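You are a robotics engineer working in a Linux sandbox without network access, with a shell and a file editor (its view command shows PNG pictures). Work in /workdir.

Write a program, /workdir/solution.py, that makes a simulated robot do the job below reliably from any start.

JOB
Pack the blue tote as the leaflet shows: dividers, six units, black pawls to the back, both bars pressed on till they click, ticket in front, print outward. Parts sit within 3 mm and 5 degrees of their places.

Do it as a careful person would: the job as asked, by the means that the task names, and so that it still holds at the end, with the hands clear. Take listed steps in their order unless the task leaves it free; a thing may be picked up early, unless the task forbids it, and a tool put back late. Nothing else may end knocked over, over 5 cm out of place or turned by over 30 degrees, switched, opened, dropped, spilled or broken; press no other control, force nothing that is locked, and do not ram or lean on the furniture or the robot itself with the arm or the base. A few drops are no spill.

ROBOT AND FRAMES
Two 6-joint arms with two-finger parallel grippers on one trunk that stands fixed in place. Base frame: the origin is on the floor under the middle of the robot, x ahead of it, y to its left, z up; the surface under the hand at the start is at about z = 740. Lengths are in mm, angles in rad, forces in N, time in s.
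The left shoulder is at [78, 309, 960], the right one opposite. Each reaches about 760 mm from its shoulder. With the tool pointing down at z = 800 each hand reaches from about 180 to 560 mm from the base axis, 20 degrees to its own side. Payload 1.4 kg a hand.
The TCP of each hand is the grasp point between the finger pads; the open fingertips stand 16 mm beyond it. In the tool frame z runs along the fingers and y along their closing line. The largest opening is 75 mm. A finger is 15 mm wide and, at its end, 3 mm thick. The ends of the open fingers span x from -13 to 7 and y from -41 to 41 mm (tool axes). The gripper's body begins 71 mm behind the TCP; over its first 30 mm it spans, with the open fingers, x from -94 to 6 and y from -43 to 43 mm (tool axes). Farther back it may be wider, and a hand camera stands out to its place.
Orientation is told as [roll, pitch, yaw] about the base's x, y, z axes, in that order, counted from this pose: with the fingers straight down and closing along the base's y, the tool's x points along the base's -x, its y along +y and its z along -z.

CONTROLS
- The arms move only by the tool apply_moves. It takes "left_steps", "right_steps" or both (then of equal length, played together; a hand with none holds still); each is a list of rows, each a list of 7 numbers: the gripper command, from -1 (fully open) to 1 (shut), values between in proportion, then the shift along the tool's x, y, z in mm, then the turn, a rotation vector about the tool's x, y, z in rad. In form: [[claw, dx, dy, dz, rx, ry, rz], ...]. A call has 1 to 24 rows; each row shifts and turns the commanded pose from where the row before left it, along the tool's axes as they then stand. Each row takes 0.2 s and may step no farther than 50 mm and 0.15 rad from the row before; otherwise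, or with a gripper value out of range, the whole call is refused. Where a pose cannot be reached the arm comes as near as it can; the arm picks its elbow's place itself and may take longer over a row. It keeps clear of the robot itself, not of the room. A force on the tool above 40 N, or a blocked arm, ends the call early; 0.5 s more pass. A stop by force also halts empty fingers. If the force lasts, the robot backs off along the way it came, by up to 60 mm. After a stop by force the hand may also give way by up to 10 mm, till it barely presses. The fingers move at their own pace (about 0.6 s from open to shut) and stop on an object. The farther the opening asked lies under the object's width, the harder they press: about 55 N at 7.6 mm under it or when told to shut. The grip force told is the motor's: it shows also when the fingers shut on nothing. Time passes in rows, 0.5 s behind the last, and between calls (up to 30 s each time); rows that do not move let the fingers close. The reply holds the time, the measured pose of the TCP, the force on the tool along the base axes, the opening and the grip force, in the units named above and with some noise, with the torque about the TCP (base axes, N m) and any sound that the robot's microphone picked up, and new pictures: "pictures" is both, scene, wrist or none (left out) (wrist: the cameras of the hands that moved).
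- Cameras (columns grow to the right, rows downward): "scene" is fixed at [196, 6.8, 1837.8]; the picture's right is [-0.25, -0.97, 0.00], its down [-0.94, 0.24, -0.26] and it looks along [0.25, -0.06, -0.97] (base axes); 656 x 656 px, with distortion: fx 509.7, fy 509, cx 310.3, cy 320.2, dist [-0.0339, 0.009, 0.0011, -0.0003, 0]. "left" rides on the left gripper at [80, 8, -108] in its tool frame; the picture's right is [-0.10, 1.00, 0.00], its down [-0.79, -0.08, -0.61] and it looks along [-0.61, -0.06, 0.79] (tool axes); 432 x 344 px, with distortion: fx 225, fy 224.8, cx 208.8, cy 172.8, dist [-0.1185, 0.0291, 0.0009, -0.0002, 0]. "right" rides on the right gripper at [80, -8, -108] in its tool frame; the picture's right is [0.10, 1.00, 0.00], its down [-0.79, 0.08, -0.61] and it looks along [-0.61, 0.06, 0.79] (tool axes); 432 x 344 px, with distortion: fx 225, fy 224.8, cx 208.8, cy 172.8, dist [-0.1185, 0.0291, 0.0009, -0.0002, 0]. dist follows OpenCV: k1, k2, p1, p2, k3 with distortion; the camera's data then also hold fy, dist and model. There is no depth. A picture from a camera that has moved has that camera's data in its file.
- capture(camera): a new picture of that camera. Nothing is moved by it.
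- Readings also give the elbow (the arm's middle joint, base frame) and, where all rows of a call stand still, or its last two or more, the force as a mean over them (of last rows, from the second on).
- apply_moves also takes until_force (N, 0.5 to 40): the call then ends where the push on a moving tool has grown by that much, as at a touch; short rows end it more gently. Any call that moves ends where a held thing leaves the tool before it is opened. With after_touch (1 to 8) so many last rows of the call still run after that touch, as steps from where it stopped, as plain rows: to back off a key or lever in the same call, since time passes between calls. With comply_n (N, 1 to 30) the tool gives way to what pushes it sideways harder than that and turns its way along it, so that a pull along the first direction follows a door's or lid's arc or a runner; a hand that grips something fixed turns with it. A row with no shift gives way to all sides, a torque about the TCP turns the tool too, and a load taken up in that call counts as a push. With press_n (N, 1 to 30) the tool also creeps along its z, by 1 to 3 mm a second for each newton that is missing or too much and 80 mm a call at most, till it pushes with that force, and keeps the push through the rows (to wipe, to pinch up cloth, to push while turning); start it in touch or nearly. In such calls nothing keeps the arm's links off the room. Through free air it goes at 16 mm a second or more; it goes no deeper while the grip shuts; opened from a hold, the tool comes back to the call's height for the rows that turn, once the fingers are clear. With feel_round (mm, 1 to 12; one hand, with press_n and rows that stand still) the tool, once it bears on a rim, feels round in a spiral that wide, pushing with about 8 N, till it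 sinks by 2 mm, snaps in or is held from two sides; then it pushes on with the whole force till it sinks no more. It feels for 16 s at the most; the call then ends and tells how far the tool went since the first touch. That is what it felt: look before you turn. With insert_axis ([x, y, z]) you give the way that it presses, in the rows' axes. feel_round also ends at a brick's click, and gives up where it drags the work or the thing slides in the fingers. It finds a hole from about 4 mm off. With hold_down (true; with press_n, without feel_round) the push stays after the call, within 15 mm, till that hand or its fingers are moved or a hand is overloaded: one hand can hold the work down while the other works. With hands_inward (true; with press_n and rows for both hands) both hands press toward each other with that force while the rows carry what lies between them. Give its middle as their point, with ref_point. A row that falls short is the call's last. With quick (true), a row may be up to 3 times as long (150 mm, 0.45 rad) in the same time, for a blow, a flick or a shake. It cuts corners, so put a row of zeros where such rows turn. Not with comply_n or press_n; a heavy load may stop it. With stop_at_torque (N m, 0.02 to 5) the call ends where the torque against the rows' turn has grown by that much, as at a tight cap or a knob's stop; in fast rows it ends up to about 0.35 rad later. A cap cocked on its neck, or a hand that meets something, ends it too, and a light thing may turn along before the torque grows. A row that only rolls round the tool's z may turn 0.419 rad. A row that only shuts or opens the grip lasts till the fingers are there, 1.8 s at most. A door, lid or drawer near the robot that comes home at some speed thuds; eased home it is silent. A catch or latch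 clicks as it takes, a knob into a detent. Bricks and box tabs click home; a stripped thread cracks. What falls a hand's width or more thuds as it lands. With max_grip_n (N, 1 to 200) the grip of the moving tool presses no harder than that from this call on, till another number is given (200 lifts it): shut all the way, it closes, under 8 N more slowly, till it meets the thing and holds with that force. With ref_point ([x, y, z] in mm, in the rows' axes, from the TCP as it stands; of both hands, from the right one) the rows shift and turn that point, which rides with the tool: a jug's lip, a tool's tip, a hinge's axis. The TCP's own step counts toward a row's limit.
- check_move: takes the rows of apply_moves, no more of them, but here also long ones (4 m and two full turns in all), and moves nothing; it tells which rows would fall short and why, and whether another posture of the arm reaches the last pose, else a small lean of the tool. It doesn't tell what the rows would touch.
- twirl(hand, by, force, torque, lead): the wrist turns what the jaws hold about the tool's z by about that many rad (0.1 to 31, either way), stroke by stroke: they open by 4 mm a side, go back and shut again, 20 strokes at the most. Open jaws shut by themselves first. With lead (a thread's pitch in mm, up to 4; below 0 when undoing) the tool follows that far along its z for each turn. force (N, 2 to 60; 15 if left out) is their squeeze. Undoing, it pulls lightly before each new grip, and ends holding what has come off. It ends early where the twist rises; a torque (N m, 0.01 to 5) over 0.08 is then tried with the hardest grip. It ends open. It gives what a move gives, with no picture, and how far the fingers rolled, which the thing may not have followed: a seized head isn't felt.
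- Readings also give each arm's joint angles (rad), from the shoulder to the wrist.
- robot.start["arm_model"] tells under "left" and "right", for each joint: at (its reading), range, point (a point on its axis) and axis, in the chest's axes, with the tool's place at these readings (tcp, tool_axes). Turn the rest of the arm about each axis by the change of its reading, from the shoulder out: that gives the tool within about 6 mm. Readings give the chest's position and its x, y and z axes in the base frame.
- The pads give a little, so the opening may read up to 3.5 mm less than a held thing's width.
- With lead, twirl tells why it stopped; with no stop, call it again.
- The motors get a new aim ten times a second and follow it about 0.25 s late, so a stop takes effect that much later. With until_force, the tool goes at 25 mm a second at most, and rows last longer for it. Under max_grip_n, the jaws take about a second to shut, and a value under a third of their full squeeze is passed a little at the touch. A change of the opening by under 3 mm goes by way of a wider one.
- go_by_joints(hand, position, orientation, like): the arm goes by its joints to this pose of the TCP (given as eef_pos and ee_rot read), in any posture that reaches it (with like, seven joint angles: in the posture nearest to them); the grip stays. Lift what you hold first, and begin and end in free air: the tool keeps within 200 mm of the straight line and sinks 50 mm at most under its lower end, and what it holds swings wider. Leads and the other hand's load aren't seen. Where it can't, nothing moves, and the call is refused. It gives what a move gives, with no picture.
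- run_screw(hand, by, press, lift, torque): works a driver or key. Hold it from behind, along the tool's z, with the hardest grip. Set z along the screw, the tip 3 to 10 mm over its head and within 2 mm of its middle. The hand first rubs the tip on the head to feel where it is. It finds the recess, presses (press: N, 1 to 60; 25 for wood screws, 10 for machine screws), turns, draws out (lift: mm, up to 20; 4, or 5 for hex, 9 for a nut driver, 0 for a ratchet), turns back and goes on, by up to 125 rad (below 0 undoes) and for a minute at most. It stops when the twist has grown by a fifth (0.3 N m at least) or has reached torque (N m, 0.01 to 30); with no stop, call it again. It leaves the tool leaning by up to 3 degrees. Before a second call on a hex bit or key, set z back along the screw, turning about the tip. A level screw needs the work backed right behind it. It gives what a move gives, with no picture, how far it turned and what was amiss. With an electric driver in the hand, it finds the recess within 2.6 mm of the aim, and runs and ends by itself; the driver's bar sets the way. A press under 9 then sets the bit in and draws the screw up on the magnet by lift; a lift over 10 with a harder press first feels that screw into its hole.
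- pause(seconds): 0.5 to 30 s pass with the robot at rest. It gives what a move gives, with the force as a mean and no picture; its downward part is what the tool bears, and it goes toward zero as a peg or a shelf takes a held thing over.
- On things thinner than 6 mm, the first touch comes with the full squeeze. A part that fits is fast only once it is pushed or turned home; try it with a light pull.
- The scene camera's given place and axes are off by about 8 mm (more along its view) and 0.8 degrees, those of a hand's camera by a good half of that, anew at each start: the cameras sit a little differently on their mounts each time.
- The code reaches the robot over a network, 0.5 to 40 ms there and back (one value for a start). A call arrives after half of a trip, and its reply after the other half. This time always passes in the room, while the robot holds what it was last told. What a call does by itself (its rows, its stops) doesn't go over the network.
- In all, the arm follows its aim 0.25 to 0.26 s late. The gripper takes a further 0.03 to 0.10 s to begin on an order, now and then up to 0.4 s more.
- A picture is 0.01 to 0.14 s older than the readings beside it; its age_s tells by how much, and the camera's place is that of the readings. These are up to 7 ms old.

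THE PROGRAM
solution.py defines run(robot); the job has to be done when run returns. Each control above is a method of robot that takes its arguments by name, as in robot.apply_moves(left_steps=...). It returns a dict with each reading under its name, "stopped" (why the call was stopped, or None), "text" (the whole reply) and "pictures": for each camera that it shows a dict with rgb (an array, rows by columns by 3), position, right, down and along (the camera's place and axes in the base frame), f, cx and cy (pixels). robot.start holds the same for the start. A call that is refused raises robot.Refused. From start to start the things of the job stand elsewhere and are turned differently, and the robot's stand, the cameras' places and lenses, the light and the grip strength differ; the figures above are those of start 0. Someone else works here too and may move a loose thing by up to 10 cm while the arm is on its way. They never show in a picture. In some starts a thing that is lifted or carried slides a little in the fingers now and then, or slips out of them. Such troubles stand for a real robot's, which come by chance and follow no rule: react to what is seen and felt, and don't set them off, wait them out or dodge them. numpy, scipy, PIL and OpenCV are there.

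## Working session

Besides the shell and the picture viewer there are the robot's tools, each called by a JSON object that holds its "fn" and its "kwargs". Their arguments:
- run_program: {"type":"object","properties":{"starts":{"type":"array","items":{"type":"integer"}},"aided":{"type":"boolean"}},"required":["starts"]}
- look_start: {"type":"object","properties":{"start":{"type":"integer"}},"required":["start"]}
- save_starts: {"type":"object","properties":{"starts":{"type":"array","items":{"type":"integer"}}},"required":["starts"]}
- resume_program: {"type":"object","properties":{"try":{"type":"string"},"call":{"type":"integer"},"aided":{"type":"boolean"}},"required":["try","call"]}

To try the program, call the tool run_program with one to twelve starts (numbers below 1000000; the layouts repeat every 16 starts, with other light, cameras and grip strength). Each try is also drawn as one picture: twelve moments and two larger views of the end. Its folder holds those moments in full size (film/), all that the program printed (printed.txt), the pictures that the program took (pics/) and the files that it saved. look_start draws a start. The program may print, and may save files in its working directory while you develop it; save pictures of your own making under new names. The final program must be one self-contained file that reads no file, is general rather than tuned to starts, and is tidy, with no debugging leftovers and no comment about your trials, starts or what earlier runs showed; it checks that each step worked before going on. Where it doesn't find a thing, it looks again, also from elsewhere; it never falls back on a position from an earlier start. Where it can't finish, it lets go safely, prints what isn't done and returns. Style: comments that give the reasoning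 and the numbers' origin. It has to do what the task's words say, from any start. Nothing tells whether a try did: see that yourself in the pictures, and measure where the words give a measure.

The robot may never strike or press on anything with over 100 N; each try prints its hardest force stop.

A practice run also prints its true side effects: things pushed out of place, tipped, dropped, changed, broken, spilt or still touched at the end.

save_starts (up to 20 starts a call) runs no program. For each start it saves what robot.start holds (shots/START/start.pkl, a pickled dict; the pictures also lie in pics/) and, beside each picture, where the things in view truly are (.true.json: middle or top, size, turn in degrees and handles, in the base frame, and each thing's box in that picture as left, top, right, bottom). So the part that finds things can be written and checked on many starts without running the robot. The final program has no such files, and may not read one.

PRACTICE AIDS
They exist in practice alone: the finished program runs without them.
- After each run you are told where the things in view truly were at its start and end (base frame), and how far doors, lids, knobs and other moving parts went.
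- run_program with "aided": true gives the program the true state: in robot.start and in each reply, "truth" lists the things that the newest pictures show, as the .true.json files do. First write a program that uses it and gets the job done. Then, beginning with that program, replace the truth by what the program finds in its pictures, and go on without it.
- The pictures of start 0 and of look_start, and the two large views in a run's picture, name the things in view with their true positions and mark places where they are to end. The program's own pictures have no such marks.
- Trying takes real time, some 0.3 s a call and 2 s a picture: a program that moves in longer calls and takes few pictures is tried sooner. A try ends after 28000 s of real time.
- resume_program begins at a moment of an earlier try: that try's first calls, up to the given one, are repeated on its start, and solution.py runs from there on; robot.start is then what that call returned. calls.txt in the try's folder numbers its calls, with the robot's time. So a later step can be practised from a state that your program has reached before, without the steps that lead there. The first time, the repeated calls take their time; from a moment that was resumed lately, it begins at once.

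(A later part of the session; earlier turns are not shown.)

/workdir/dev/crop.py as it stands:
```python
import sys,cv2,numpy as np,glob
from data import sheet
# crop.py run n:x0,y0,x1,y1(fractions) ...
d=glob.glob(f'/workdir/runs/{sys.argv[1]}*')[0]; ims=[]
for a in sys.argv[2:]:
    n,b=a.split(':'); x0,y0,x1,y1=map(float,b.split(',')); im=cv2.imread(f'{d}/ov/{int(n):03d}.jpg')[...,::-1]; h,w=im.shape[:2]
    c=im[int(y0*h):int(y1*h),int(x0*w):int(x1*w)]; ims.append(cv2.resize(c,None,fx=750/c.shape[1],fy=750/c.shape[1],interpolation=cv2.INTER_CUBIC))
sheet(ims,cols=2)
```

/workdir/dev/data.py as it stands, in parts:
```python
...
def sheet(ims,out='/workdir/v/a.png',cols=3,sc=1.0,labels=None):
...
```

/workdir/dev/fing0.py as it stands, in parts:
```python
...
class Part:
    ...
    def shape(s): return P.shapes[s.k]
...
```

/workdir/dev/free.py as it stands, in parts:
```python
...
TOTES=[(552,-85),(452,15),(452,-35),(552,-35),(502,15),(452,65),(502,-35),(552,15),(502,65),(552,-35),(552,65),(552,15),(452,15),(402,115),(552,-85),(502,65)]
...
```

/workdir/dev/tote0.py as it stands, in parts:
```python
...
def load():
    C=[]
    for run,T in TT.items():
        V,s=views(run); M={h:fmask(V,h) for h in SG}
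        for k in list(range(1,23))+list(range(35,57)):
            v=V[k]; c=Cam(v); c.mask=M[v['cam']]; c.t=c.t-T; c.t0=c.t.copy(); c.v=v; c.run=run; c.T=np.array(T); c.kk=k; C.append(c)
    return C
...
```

```bash
cd /workdir; grep -n 'PICK\|TROUBLE\|TRUTH\|SITS\|push\|heard\|stopped' runs/013_start1/log.txt | cut -c1-150 | sed 's/ tote (.*//' | head -60; cat runs/013_start4/log.txt | head -8 | cut -c1-150; grep -n 'unit\|Error\|line' runs/013_start13/log.txt | cut -c1-140 | head -20
```

```text
33:[31 88s] PICK right long divider [ 437.8 -247.6] 0 tip [ 0.   0.  29.7] lean 15
62:[67 155s] TRUTH long divider [452.0, 16.0, 769.0] 90.0 0 [744.0, 794.0]
63:[67 155s] PICK right short divider [ 456.3 -213.6] -4 tip [-20.    0.   30.2] lean 20
92:[101 204s] TRUTH short divider [452.0, 60.0, 769.0] 0.0 0 [744.0, 794.0]
93:[101 204s] PICK right short divider [ 480.5 -165.9] 0 tip [20.   0.  29.7] lean 15
122:[132 242s] TRUTH short divider [455.0, -28.0, 802.0] 0.0 1 [775.0, 829.0]
123:[132 242s] PICK left unit [452.3 242.4] 6 tip [ 0.9 -2.3 42.8] lean 30
137:[149 271s] TROUBLE the unit is not seen in the hand
144:[155 279s] TROUBLE the unit is not seen in the hand
151:[161 288s] TROUBLE the unit is not seen in the hand
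163:[180 313s] SITS True [-0.6 -0.2  0. ] r[-0.  -0.  -0.5]
164:[180 313s] TRUTH unit [504.0, -71.0, 771.0] -180.0 0 [744.0, 798.0]
165:[180 313s] PICK left unit [346.1 339.9] 177 tip [-0.  -0.3 34.7] lean 15
183:[203 358s] SITS True [-1.6  0.2  0. ] r[-0.  -0.  -0.2]
184:[203 358s] TRUTH unit [398.0, -72.0, 771.0] -180.0 0 [744.0, 798.0]
185:[203 358s] PICK left unit [461.3 368.4] -172 tip [-0.  -1.1 35.2] lean 20
203:[225 402s] SITS True [ 1.1  0.8 -0.1] r[-0.   0.   0.4]
204:[225 402s] TRUTH unit [506.0, 17.0, 771.0] -180.0 0 [744.0, 798.0]
205:[225 402s] PICK left unit [332.1 232.9] 176 tip [-0.2  1.2 33.6] lean 5
223:[249 448s] SITS True [-0.4 -1.2  0. ] r[ 0.  -0.  -0.6]
224:[249 448s] TRUTH unit [505.0, 106.0, 771.0] 180.0 0 [744.0, 798.0]
225:[249 448s] PICK left unit [598.  244.4] -178 tip [-2.2 -3.7 41.2] lean -15
243:[276 495s] SITS True [ 0.6  0.3 -0. ] r[ 0. -0.  0.]
244:[276 495s] TRUTH unit [399.0, 17.0, 771.0] -180.0 0 [744.0, 798.0]
245:[276 495s] PICK left unit [663.5 354.3] -16 tip [ 3.   1.1 36.7] lean 35
264:[299 531s] SITS True [-0.6 -0.  -0.1] r[ 0.  -0.  -0.5]
265:[299 531s] TRUTH unit [398.0, 105.0, 771.0] 180.0 0 [744.0, 798.0]
266:[299 531s] PICK right bar [ 439.5 -327.2] 0 tip [-10.    0.    6.2] lean 35
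291:[333 585s] TRUTH bar [452.0, 106.0, 806.0] -90.0 0 [795.0, 817.0]
296:[342 607s]   push 8 [-1.   0.3 10.1]
297:[343 609s]   robot: heard: snap
298:[343 609s]   push 12 [ 3.  -1.  16.9]
300:[346 613s] PICK right bar [ 439.2 -287.4] 0 tip [0.  0.  3.6] lean 10
325:[374 652s] TRUTH bar [452.0, -72.0, 806.0] -90.0 0 [795.0, 817.0]
330:[380 660s]   push 8 [ 1.5 -0.2 10.2]
331:[381 662s]   robot: heard: snap
332:[381 662s]   push 12 [ 2.7  2.1 16.8]
334:[384 666s] PICK right ticket [ 327.2 -194.5] 90 tip [ 0.   0.  54.6] lean 5
357:[414 714s] TROUBLE the ticket does not go in
379:[435 736s] TROUBLE the ticket is not seen in its place
[0 0s] see#1 True  doubt 14.1 [ 7.4  0.3 -8.6] r[-0.2  0.2  0.5]
[0 0s] see#2 True  doubt 15.0 [  9.5   1.6 -12.4] r[-0.1 -0.1 -0.4]
[4 13s] see#3 False tote:0.34 doubt 24.4 [0. 0. 0.] r[0. 0. 0.]
[4 13s] Traceback (most recent call last):
  File "solution.py", line 1886, in run
    try: go(robot)
         ~~^^^^^^^
  File "solution.py", line 1890, in go
27:[30 87s] see#25 True unit:0.61 doubt 3.9 [1.  0.9 0.1] r[ 0.   0.  -0.8]
28:[30 87s] see#26 True unit:0.65 doubt 3.6 [1.3 0.4 0.1] r[ 0.  -0.  -4.3]
29:[30 87s] see#27 True unit:0.66 doubt 3.5 [2.5 0.3 0.2] r[ 0.  -0.   4.9]
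30:[30 87s] see#28 True unit:0.78 doubt 3.2 [1.1 0.6 0.1] r[ 0. -0.  1.]
31:[30 87s] see#29 True unit:0.69 doubt 3.6 [0.4 0.6 0.1] r[0.  0.  1.7]
123:  File "solution.py", line 1886, in run
126:  File "solution.py", line 1890, in go
129:  File "solution.py", line 1806, in pack
130:    self.persist(self.put_unit, cell @ TUBE_IN_CELL)
132:  File "solution.py", line 1666, in persist
135:  File "solution.py", line 1773, in put_unit
136:    inside = [unit for unit in loose if np.linalg.norm((unit.frame - frame)[:2, 3]) < 30]
138:  File "solution.py", line 528, in frame
141:  File "solution.py", line 524, in locate
144:  File "solution.py", line 194, in frame
147:TypeError: 'NoneType' object is not subscriptable
```

```bash
cd /workdir; f=runs/013_start1/log.txt; sed -n '94,150p;341,378p' $f | cut -c1-165 | grep -v 'aim \|width' | sed 's/^\[[0-9]* [0-9]*s\]//; s/ F \[[^]]*\]//'
```

```text
 see#55 True short:0.78 tote:0.92 rack:0.82 doubt 3.3 [-1.5 -3.3  0.2] r[ 0.1 -0.   1. ]
   move right by [ -0.9  -2.  -44.3] err [ 0.2 -0.4  0.4] r[-0.  -0.3  0.1] 
 see#56 False short:0.46 tote:0.85 rack:0.97 doubt 1.4 [0. 0. 0.] r[ 0.  0. -0.]
   move right by [  1.3   1.1 -29.6] err [ 0.4 -0.   0.5] r[ 0.1 -0.1 -0.2] 
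   land 0 err [0.5 0.5 0.5] 
   move right by [ 0.  0. 78.] err [-1.1 -0.1 -4.3] r[-0.3  0.8  0. ] 
 see#57 True short:0.85 tote:0.86 doubt 2.8
 see#58 True short:0.81 tote:0.85 doubt 1.2
   load [ -6.9 -44.4  82.8] r[0.  0.7 0.4] inhand [ 3.3 -0.1 -2.5 -0.1  0.4  0. ]
   move right by [  8.2   1.3 -13.9] err [-0.8 -0.3  0.1] r[ 0.1  0.  -0. ] 
 see#59 True short:0.74 tote:0.83 doubt 1.0
 see#60 True short:0.86 tote:0.82 doubt 0.8
   load [  2.  -42.9  68.5] r[ 0.7 -1.3 -0.1] inhand [ 3.9 -0.2 -2.4 -0.   0.3  0. ]
   land 2 err [-0.3 -0.6  2.7 -0.3 -0.2  1.1] 
   move right by [  0.7   0.6 -17. ] err [2.  0.7 2.1] r[ 0.2 -0.6 -0.1] 
 see#61 True short:0.82 tote:0.82 doubt 1.4
 see#62 True short:0.87 tote:0.78 doubt 0.8
   load [  3.4 -43.8  45. ] r[ 0.1 -0.8 -0.2] inhand [ 3.4 -0.2 -2.9 -0.   0.2  0.1]
   move right by [ -2.9  -0.6 -45.3] err [ 2.8  1.4 37.1] r[ 0.4 -1.  -0.2] 
 see#63 True short:0.83 tote:0.82 doubt 1.4
 see#64 True short:0.83 tote:0.75 doubt 0.9
   load [  3.5 -43.2  38.6] r[ 0.3 -1.1 -0.1] inhand [ 3.8 -0.2 -3.8  0.   0.3  0.1]
   move right by [ 0.  0. 55.] err [-1.  -1.1 -2.2] r[-0.1  0.2 -0. ] 
 see#65 True short:0.65 tote:0.78 doubt 10.5
 see#66 True short:0.92 tote:0.85 doubt 1.4
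 TRUTH short divider [455.0, -28.0, 802.0] 0.0 1 [775.0, 829.0] tote ([452.0, 15.0], -90.0) | est [  0.7 -44.2  39.1] r[-0.6 -0.3 -0.1]
 PICK left unit [452.3 242.4] 6 tip [ 0.9 -2.3 42.8] lean 30
 see#67 True unit:0.86 tote:0.80 rack:1.00 doubt 4.2 [-1.6 -0.3  0. ] r[-0.   0.   0.7]
   move left by [ -2.5  -0.5 -46.4] err [0.2 0.3 0.5] r[-0. -0. -0.] 
 see#68 True unit:0.78 tote:0.75 rack:1.00 doubt 1.3 [0.5 0.1 0.2] r[-0. -0. -0.]
   move left by [  2.4  -0.1 -29. ] err [ 0.1 -0.5 -0.4] r[-0.1  0.2  0.3] 
   land 0 err [ 0.6 -0.8  1.5] 
   move left by [ 0.  0. 78.] err [-1.5 -0.9 -2.4] r[ 0.   0.5 -0.1] 
 see#69 True unit:0.73 tote:0.92 doubt 5.3
   load [ 57.6 -87.6  89.3] r[-1.1 -0.3  0.3] inhand [ 0.2 -0.1  0.1  0.1 -0.7 -0.2]
   move left by [ -0.1  -3.  -80.4] err [-1.2  0.1 -0.3] r[0.1 0.2 0.1] 
 see#70 True tote:0.82 doubt 2.2
 see#71 True tote:0.82 doubt 0.7
 TROUBLE the unit is not seen in the hand
   move left by [ 0.  0. 50.] err [-1.2  0.4 -5.2] r[0.5 0.6 0. ] 
 see#72 True unit:0.80 tote:0.87 doubt 7.4
   load [ 54.7 -88.4  87. ] r[ 0.   0.1 -0.1] inhand [ 0.3 -0.  -0.   0.1 -0.5 -0.2]
   move left by [  2.2  -1.1 -78.3] err [ 1.  -0.6 -3.5] r[-0.1  0.2  0.4] 
 see#73 True tote:0.87 doubt 2.2
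 see#74 True tote:0.87 doubt 5.5
 TROUBLE the unit is not seen in the hand
   move left by [ 0.  0. 50.] err [-0.4  3.7 -4.7] r[0.7 0.7 0. ] 
 see#75 True unit:0.74 tote:0.84 doubt 7.5
   load [ 59.7 -90.2  85.2] r[-0.3 -0.4  0.1] inhand [ 0.4 -0.1  0.   0.1 -0.5 -0.2]
   move left by [ -2.2   0.4 -76.4] err [-0.6  0.8 -0.9] r[ 0.2  0.3 -0. ] 
 see#76 True tote:0.92 doubt 2.1
 see#77 True tote:0.90 doubt 5.5
   move right by [ 0.  0. 78.] err [-1.8 -1.2  1.3] r[-0.   0.1  0. ] 
 see#132 True ticket:0.86 tote:0.92 doubt 2.2
 see#133 True ticket:0.61 tote:0.93 doubt 1.2
   load [-108.9    2.1   85.7] r[ 0.4 -0.8 90.1] inhand [-0.7  0.   0.7  0.  -0.3  0.1]
   move right by [  1.4   0.1 -17.9] err [-0.1 -1.7 -3.4] r[-0.3  0.2 -0. ] 
 see#134 True ticket:0.94 tote:0.93 doubt 0.8
 see#135 True tote:0.90 doubt 1.1
   load [-107.5    0.7   64.5] r[-0.3 -0.6 90. ] inhand [-0.4  0.   0.6  0.1 -0.   0. ]
   land 2 err [0.7 1.7 4.2 0.7 1.7 3.5] 
   move right by [ -0.4  -0.9 -18.8] err [-2.3 -1.8 10.3] r[0.1 0.1 0. ] 
 see#136 True ticket:0.97 tote:0.93 doubt 1.1
 see#137 True tote:0.94 doubt 1.2
   load [-112.1   -1.6   55. ] r[ 0.1 -0.1 90. ] inhand [0.1 0.  0.8 0.1 0.  0.1]
   move right by [ 0.  0. 20.] err [-0.6 -1.5 -1.8] r[-0.2  0.3  0. ] 
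 TROUBLE the ticket does not go in
   move right by [ 0.  0. 50.] err [-2.  -2.7 -5.6] r[-0.6  0.5  0. ] 
 see#138 True ticket:0.89 tote:0.89 doubt 2.1
 see#139 True tote:0.91 doubt 1.0
   load [-111.     0.3   86.9] r[ 0.3 -0.3 90. ] inhand [-0.6  0.   0.6  0.1 -0.2  0.1]
   move right by [  3.1   1.4 -19.2] err [0.1 0.2 0.5] r[ 0.3 -0.1 -0. ] 
 see#140 True ticket:0.91 tote:0.88 doubt 0.8
 see#141 True ticket:0.60 tote:0.92 doubt 0.9
   load [-107.3    3.6   68.3] r[ 0.1 -1.6 90. ] inhand [-0.5 -0.   0.6  0.1 -0.1  0.1]
   land 2 err [-0.1  0.6 -0.1 -0.1  0.6 -0.2] 
   move right by [  0.3  -0.4 -14.9] err [-1.1 -0.8  9.6] r[ 0.  -0.1 -0.1] 
 see#142 True ticket:0.92 tote:0.89 doubt 1.0
 see#143 True tote:0.95 doubt 1.2
   load [-110.1   -0.3   54.9] r[-0.1 -0.2 90. ] inhand [-0.2 -0.1  0.3  0.1 -0.1  0. ]
   move right by [  1.6   0.4 -45. ] err [-1.  -0.8 42.6] r[ 0.8 -0.8 -0.2] 
 see#144 True ticket:0.90 tote:0.90 doubt 1.1
 see#145 True tote:0.97 doubt 1.2
   load [-109.    -0.8   54.4] r[-1.1 -0.5 89.9] inhand [ 2.1 -0.1 -0.9  0.1  1.2  0.1]
   move right by [ 0.  0. 55.] err [-2.1 -2.8 -5.3] r[-0.5  0.4  0. ] 
 see#146 True tote:0.88 doubt 0.3
 see#147 True tote:0.92 doubt 0.8
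```

```bash
cd /workdir/dev; python -c "
import json
for x in json.load(open('/workdir/shots/1/pics/000_scene.true.json'))['things']:
    if 'divider' in x['name'] or 'tote' in x['name']: print(x['name'],x['size'])"; python crop.py 013_start1 59:.15,.25,.85,.85 65:.15,.25,.85,.85 70:.1,.15,.9,.9 66:.1,.2,.9,.9; python -c "
import cv2; im=cv2.imread('/workdir/v/a.png'); cv2.imwrite('/workdir/v/a.png',cv2.resize(im,None,fx=.85,fy=.85,interpolation=cv2.INTER_AREA))"
```

```text
long divider [262.0, 3.0, 50.0]
short divider [205.0, 3.0, 50.0]
short divider [205.0, 3.0, 50.0]
blue tote [290.0, 245.0, 64.0]
```

View /workdir/v/a.png

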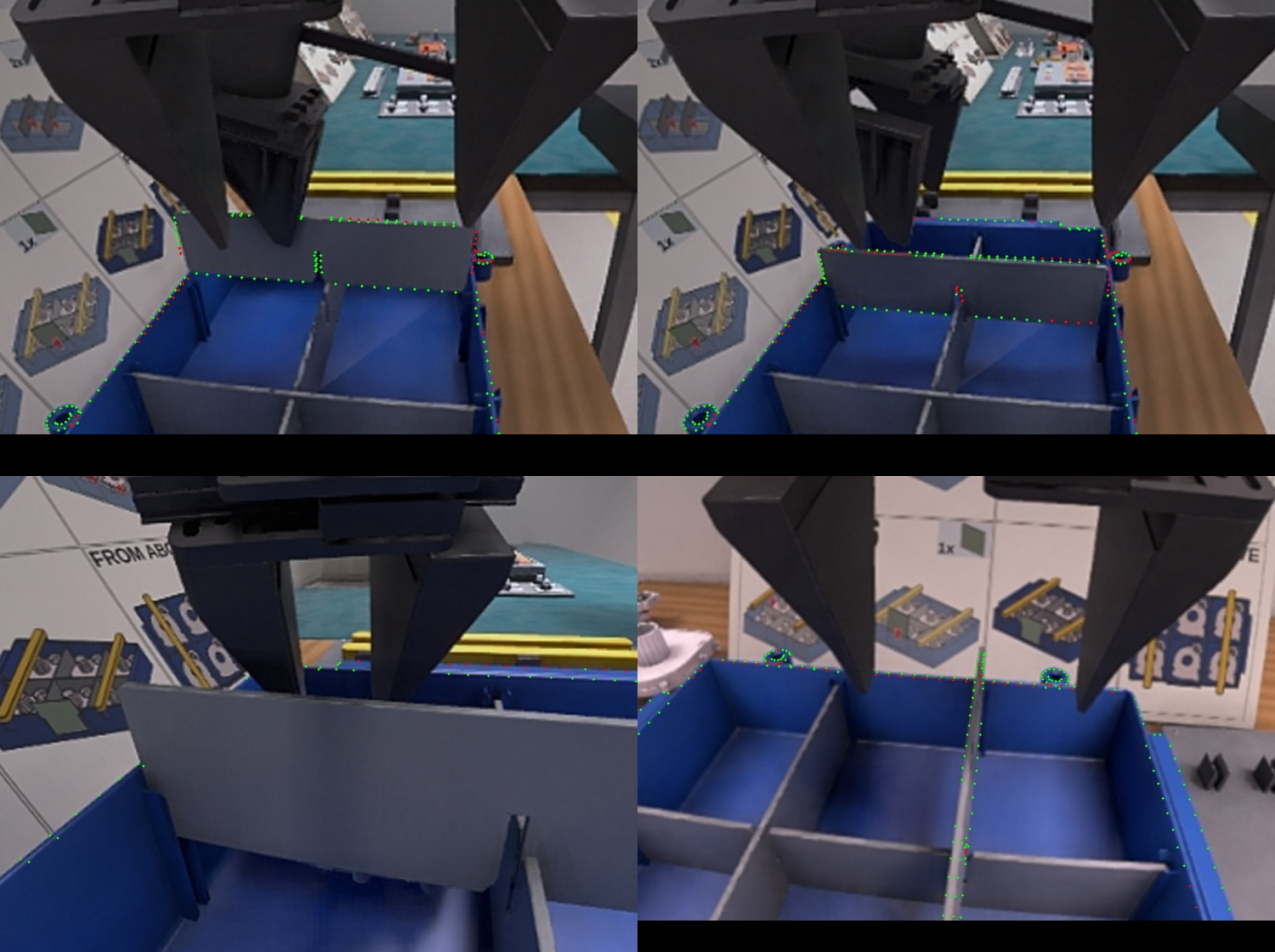

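```bash
cd /workdir/dev; python - <<'E'
import cv2,numpy as np
from data import sheet
a=cv2.imread('/workdir/runs/013_start4/ov/003.jpg')[...,::-1]; b=cv2.imread('/workdir/runs/013_start13/ov/029.jpg')[...,::-1]
sheet([cv2.resize(a[250:950,250:950],(650,650),interpolation=cv2.INTER_AREA),cv2.resize(b[200:1000,0:800],(650,650),interpolation=cv2.INTER_AREA)],cols=2)
E
```

```text
(no output)
```

View /workdir/v/a.png

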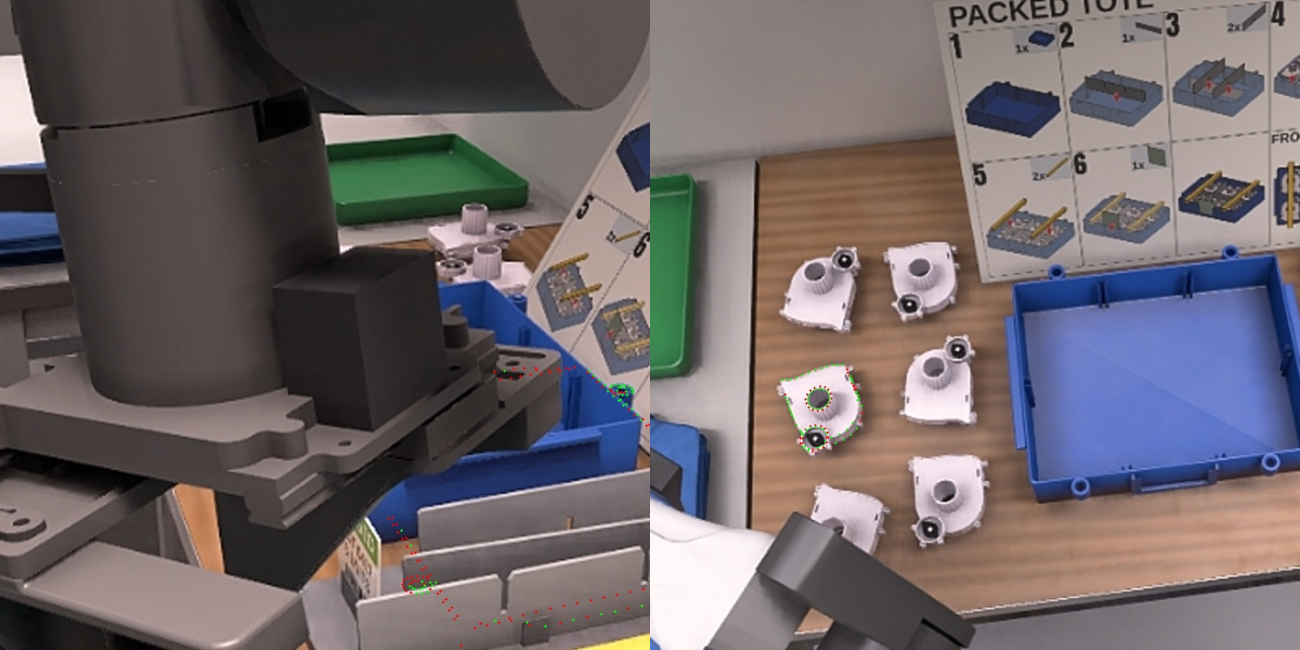

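```bash
cd /workdir/dev; python - <<'E'
import pickle,numpy as np
from free import TOTES
np.set_printoptions(precision=2,suppress=True)
for n in range(16):
    st=pickle.load(open(f'/workdir/shots/{n}/start.pkl','rb')); p=st['pictures']['scene']
    print(n,TOTES[n],np.round(p['position']).astype(int),np.array(p['along']),p['rgb'].shape[:2],round(p['f']),'L',np.round(st['left_eef_pos']).astype(int),'R',np.round(st['right_eef_pos']).astype(int))
E
```

```text
0 (552, -85) [ 196    7 1838] [ 0.25 -0.06 -0.97] (656, 656) 510 L [281 431 966] R [ 240 -486  963]
1 (452, 15) [ 151  333 1766] [ 0.21 -0.3  -0.93] (656, 656) 611 L [ 251  478 1015] R [322 -93 967]
2 (452, -35) [  23 -351 2076] [ 0.28  0.26 -0.92] (656, 656) 888 L [302 138 968] R [ 311 -117  967]
3 (552, -35) [  96 -214 2122] [ 0.25  0.2  -0.95] (656, 656) 750 L [ 270  453 1000] R [ 308 -133  968]
4 (502, 15) [ 193 -774 1216] [ 0.28  0.86 -0.44] (656, 656) 669 L [335 212 967] R [321 -88 968]
5 (452, 65) [  17   -3 2158] [ 0.27 -0.01 -0.96] (656, 656) 757 L [ 292  159 1014] R [ 290 -419 1006]
6 (502, -35) [  64 -112 1799] [ 0.29  0.15 -0.95] (656, 656) 579 L [269 449 964] R [ 255 -476 1020]
7 (552, 15) [ 239  107 1848] [ 0.18 -0.12 -0.98] (656, 656) 539 L [252 474 964] R [ 271 -450  964]
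8 (502, 65) [ 207  -78 1812] [ 0.19  0.1  -0.98] (656, 656) 621 L [ 311  247 1026] R [ 284 -425  962]
9 (552, -35) [ 147 -542 1650] [ 0.29  0.47 -0.83] (656, 656) 602 L [265 455 964] R [ 255 -473  965]
10 (552, 65) [ 228  188 1807] [ 0.25 -0.11 -0.96] (656, 656) 632 L [340 211 967] R [ 284 -429  963]
11 (552, 15) [ 266 -286 1796] [ 0.19  0.34 -0.92] (656, 656) 687 L [339 204 966] R [ 273 -450 1004]
12 (452, 15) [  26  166 1780] [ 0.33 -0.12 -0.94] (656, 656) 640 L [ 253  480 1024] R [321 -94 967]
13 (402, 115) [ -22  186 1767] [ 0.42 -0.07 -0.9 ] (656, 656) 665 L [188 516 964] R [269 -12 968]
14 (552, -85) [ 215 -199 1839] [ 0.18  0.17 -0.97] (656, 656) 596 L [278 432 964] R [ 239 -487  963]
15 (502, 65) [ 205    7 1842] [ 0.17  0.05 -0.98] (656, 656) 501 L [231 499 964] R [ 285 -422 1005]
```

```bash
cd /workdir; for s in 1 7 13; do echo S$s; awk '/PICK/{if(n)print n,"|",f,"|",l; n=$4" "$5; f=""} /inhand/{sub(/.*inhand/,""); if(f=="")f=$0; l=$0} END{print n,"|",f,"|",l}' runs/013_start$s/log.txt | tr -s ' '; done; grep -c TROUBLE runs/013_start7/log.txt; grep 'SITS\|real' runs/013_start7/log.txt | cut -c1-100
```

```text
S1
right long | [-2. 0. 1.1 0.1 -0.2 0. ] | [-2.1 -0.1 -0.8 -0. 0.3 0. ]
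right short | [-1.5 -0.1 -1. -0.1 0. -0. ] | [-0.6 -0.1 -1.7 -0.2 0.2 0. ]
right short | [ 3.3 -0.1 -2.5 -0.1 0.4 0. ] | [ 3.8 -0.2 -3.8 0. 0.3 0.1]
left unit | [ 0.2 -0.1 0.1 0.1 -0.7 -0.2] | [-0.4 -0.2 -1.1 0.2 -0.4 -0.6]
left unit | [-1. -0.1 -0.7 0.1 0.4 -0.5] | [-1. -0.1 -0.5 0.1 0.6 -0.3]
left unit | [-0.1 0.1 -0.5 0.1 0.4 0.3] | [-0.3 0. -0.4 0.1 0.4 0.3]
left unit | [ 0. 0. 0.1 0. -0.1 0. ] | [ 0.4 0. -0.1 -0. 0.3 0. ]
left unit | [ 0.2 0.2 -0.2 0. 0.3 -0.8] | [-0.7 -0. 0.2 0. -0.1 -0.2]
left unit | [-1.2 0.1 -0.6 -0. -0.1 0.2] | [-1.7 0.4 -0.7 -0. 0.1 0.9]
right bar | [-2.6 -0.1 1.5 0. -0.1 0.1] | [-2.6 -0.1 1.3 0. -0. 0.1]
right bar | [-2.1 -0.1 -0.4 -0.1 0.1 -0. ] | [-2.4 -0.1 -0.6 -0.1 0.2 0. ]
right ticket | [-0.7 0. 0.7 0. -0.3 0.1] | [ 2.1 -0.1 -0.9 0.1 1.2 0.1]
S7
right long | [-0.4 -0.1 -0.1 -0.1 0.2 -0.1] | [-1.5 -0.1 -0.7 -0.1 -0.3 -0.1]
right short | [ 3.6 -0.1 1. -0.1 3.2 -0.1] | [ 4.7 -0.2 0.4 -0.1 3.5 -0.1]
right short | [-0.4 -0.1 -1. -0.1 0.7 -0.1] | [-0.3 -0.1 -2. -0. 0.1 -0.1]
left unit | [-0.8 0.1 -1.1 0.1 0. -0.1] | [-1.1 -0. -1.1 0.1 -0. -0.3]
right unit | [ 0.1 -0.1 -0.5 -0. -0.2 -0.2] | [ 0.1 -0.2 -1. 0. 0.3 -0.3]
left unit | [-1.1 -0.1 -0.5 0.1 -0.5 -0.5] | [-1.2 -0.2 -0.6 0.1 -0.4 -0.7]
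right unit | [-0.4 -0.1 -0.4 -0.1 -0.1 -0.1] | [-0.3 -0.2 -0.4 -0.1 0. -0.3]
left unit | [ 0.2 -0. 0.1 0. 0.4 -0.2] | [ 0.1 -0. 0.2 0. 0.3 -0.1]
left unit | [-0.7 -0. -0.8 -0. 0.1 -0. ] | [-0.6 -0.2 -0.8 -0. 0.4 -0.2]
left unit | [ 0.1 -0. -0.3 -0. 0.3 -0. ] | [-0.2 0. -1.4 -0. 0.7 0. ]
left unit | [-0. -0. -0.5 0. 0.3 0.2] | [ 0.9 -0.2 -0.2 0. 1.4 1.4]
left unit | [-0.8 0.2 -0.3 -0. -0.4 0.8] | [-1.4 0.1 0.3 -0.1 -0.6 0.4]
left unit | [-0.5 -0.1 0.5 -0.1 -0.4 -0.2] | [-0.4 -0.2 0.4 -0.2 -0.4 -0.3]
left unit | [-1.2 -0.1 0.6 -0. -0. -0.8] | [-1.1 -0.1 0.7 -0. 0.1 -0.7]
right bar | [-1.2 -0. 0.2 -0. -0.1 -0.1] | [-1.2 -0. 0.2 -0. -0.1 -0.1]
right bar | [-1.8 -0.1 0.1 -0.1 0.1 -0.1] | [-1.8 -0.1 -1.2 -0.1 0.3 -0.1]
right ticket | [ 0.5 -0. 0.5 -0. -0.8 -0. ] | [ 0.9 -0. 0.5 -0. -0.5 -0.1]
S13
right long | [-1.7 -0. 0.9 0.1 0.1 -0. ] | [-1.7 -0.1 -0.7 0. 0.4 -0.1]
left short | [0.1 0. 0.1 0. 0.3 0.1] | [ 1.7 0.1 -1.5 0.1 0.8 0.1]
right short | [ 0.6 -0. -1.5 0. 0.2 0.1] | [ 0.9 -0.1 -2.3 -0. 0.3 0.2]
0
[153 281s] SITS False [ 1.8 -0.5  0.2] r[-0.   0.   0.3]
[179 324s] SITS True [0.6 1.1 0. ] r[-0.  -0.  -0.5]
[203 371s] SITS False [ 2.1 -0.9  0.1] r[-0.   0.  -0.5]
[230 414s] SITS True [-0.3 -0.4 -0. ] r[-0.  -0.  -0.6]
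[255 456s] SITS False [-165.7  329.5   -4.2] r[-0.1 -0.2 90.1]
[282 505s] SITS True [-1.3 -0.8 -0.1] r[ 0.  -0.   0.8]
[303 538s] SITS True [0.  1.2 0.1] r[-0.  -0.   0.4]
[331 592s] SITS False [-1.9 -0.4 -0. ] r[-0.  -0.   0.1]
[352 622s] SITS True [-1.7  0.1 -0.1] r[ 0.  -0.   1.2]
[372 655s] SITS False [-63.6 241.7  -3.6] r[ -0.1  -0.1 135.3]
[396 696s] SITS True [-1.1  0.2 -0.1] r[ 0.  -0.  -0.1]
[515 887s] real 1133.5180275440216 cpu 97.805340681
```

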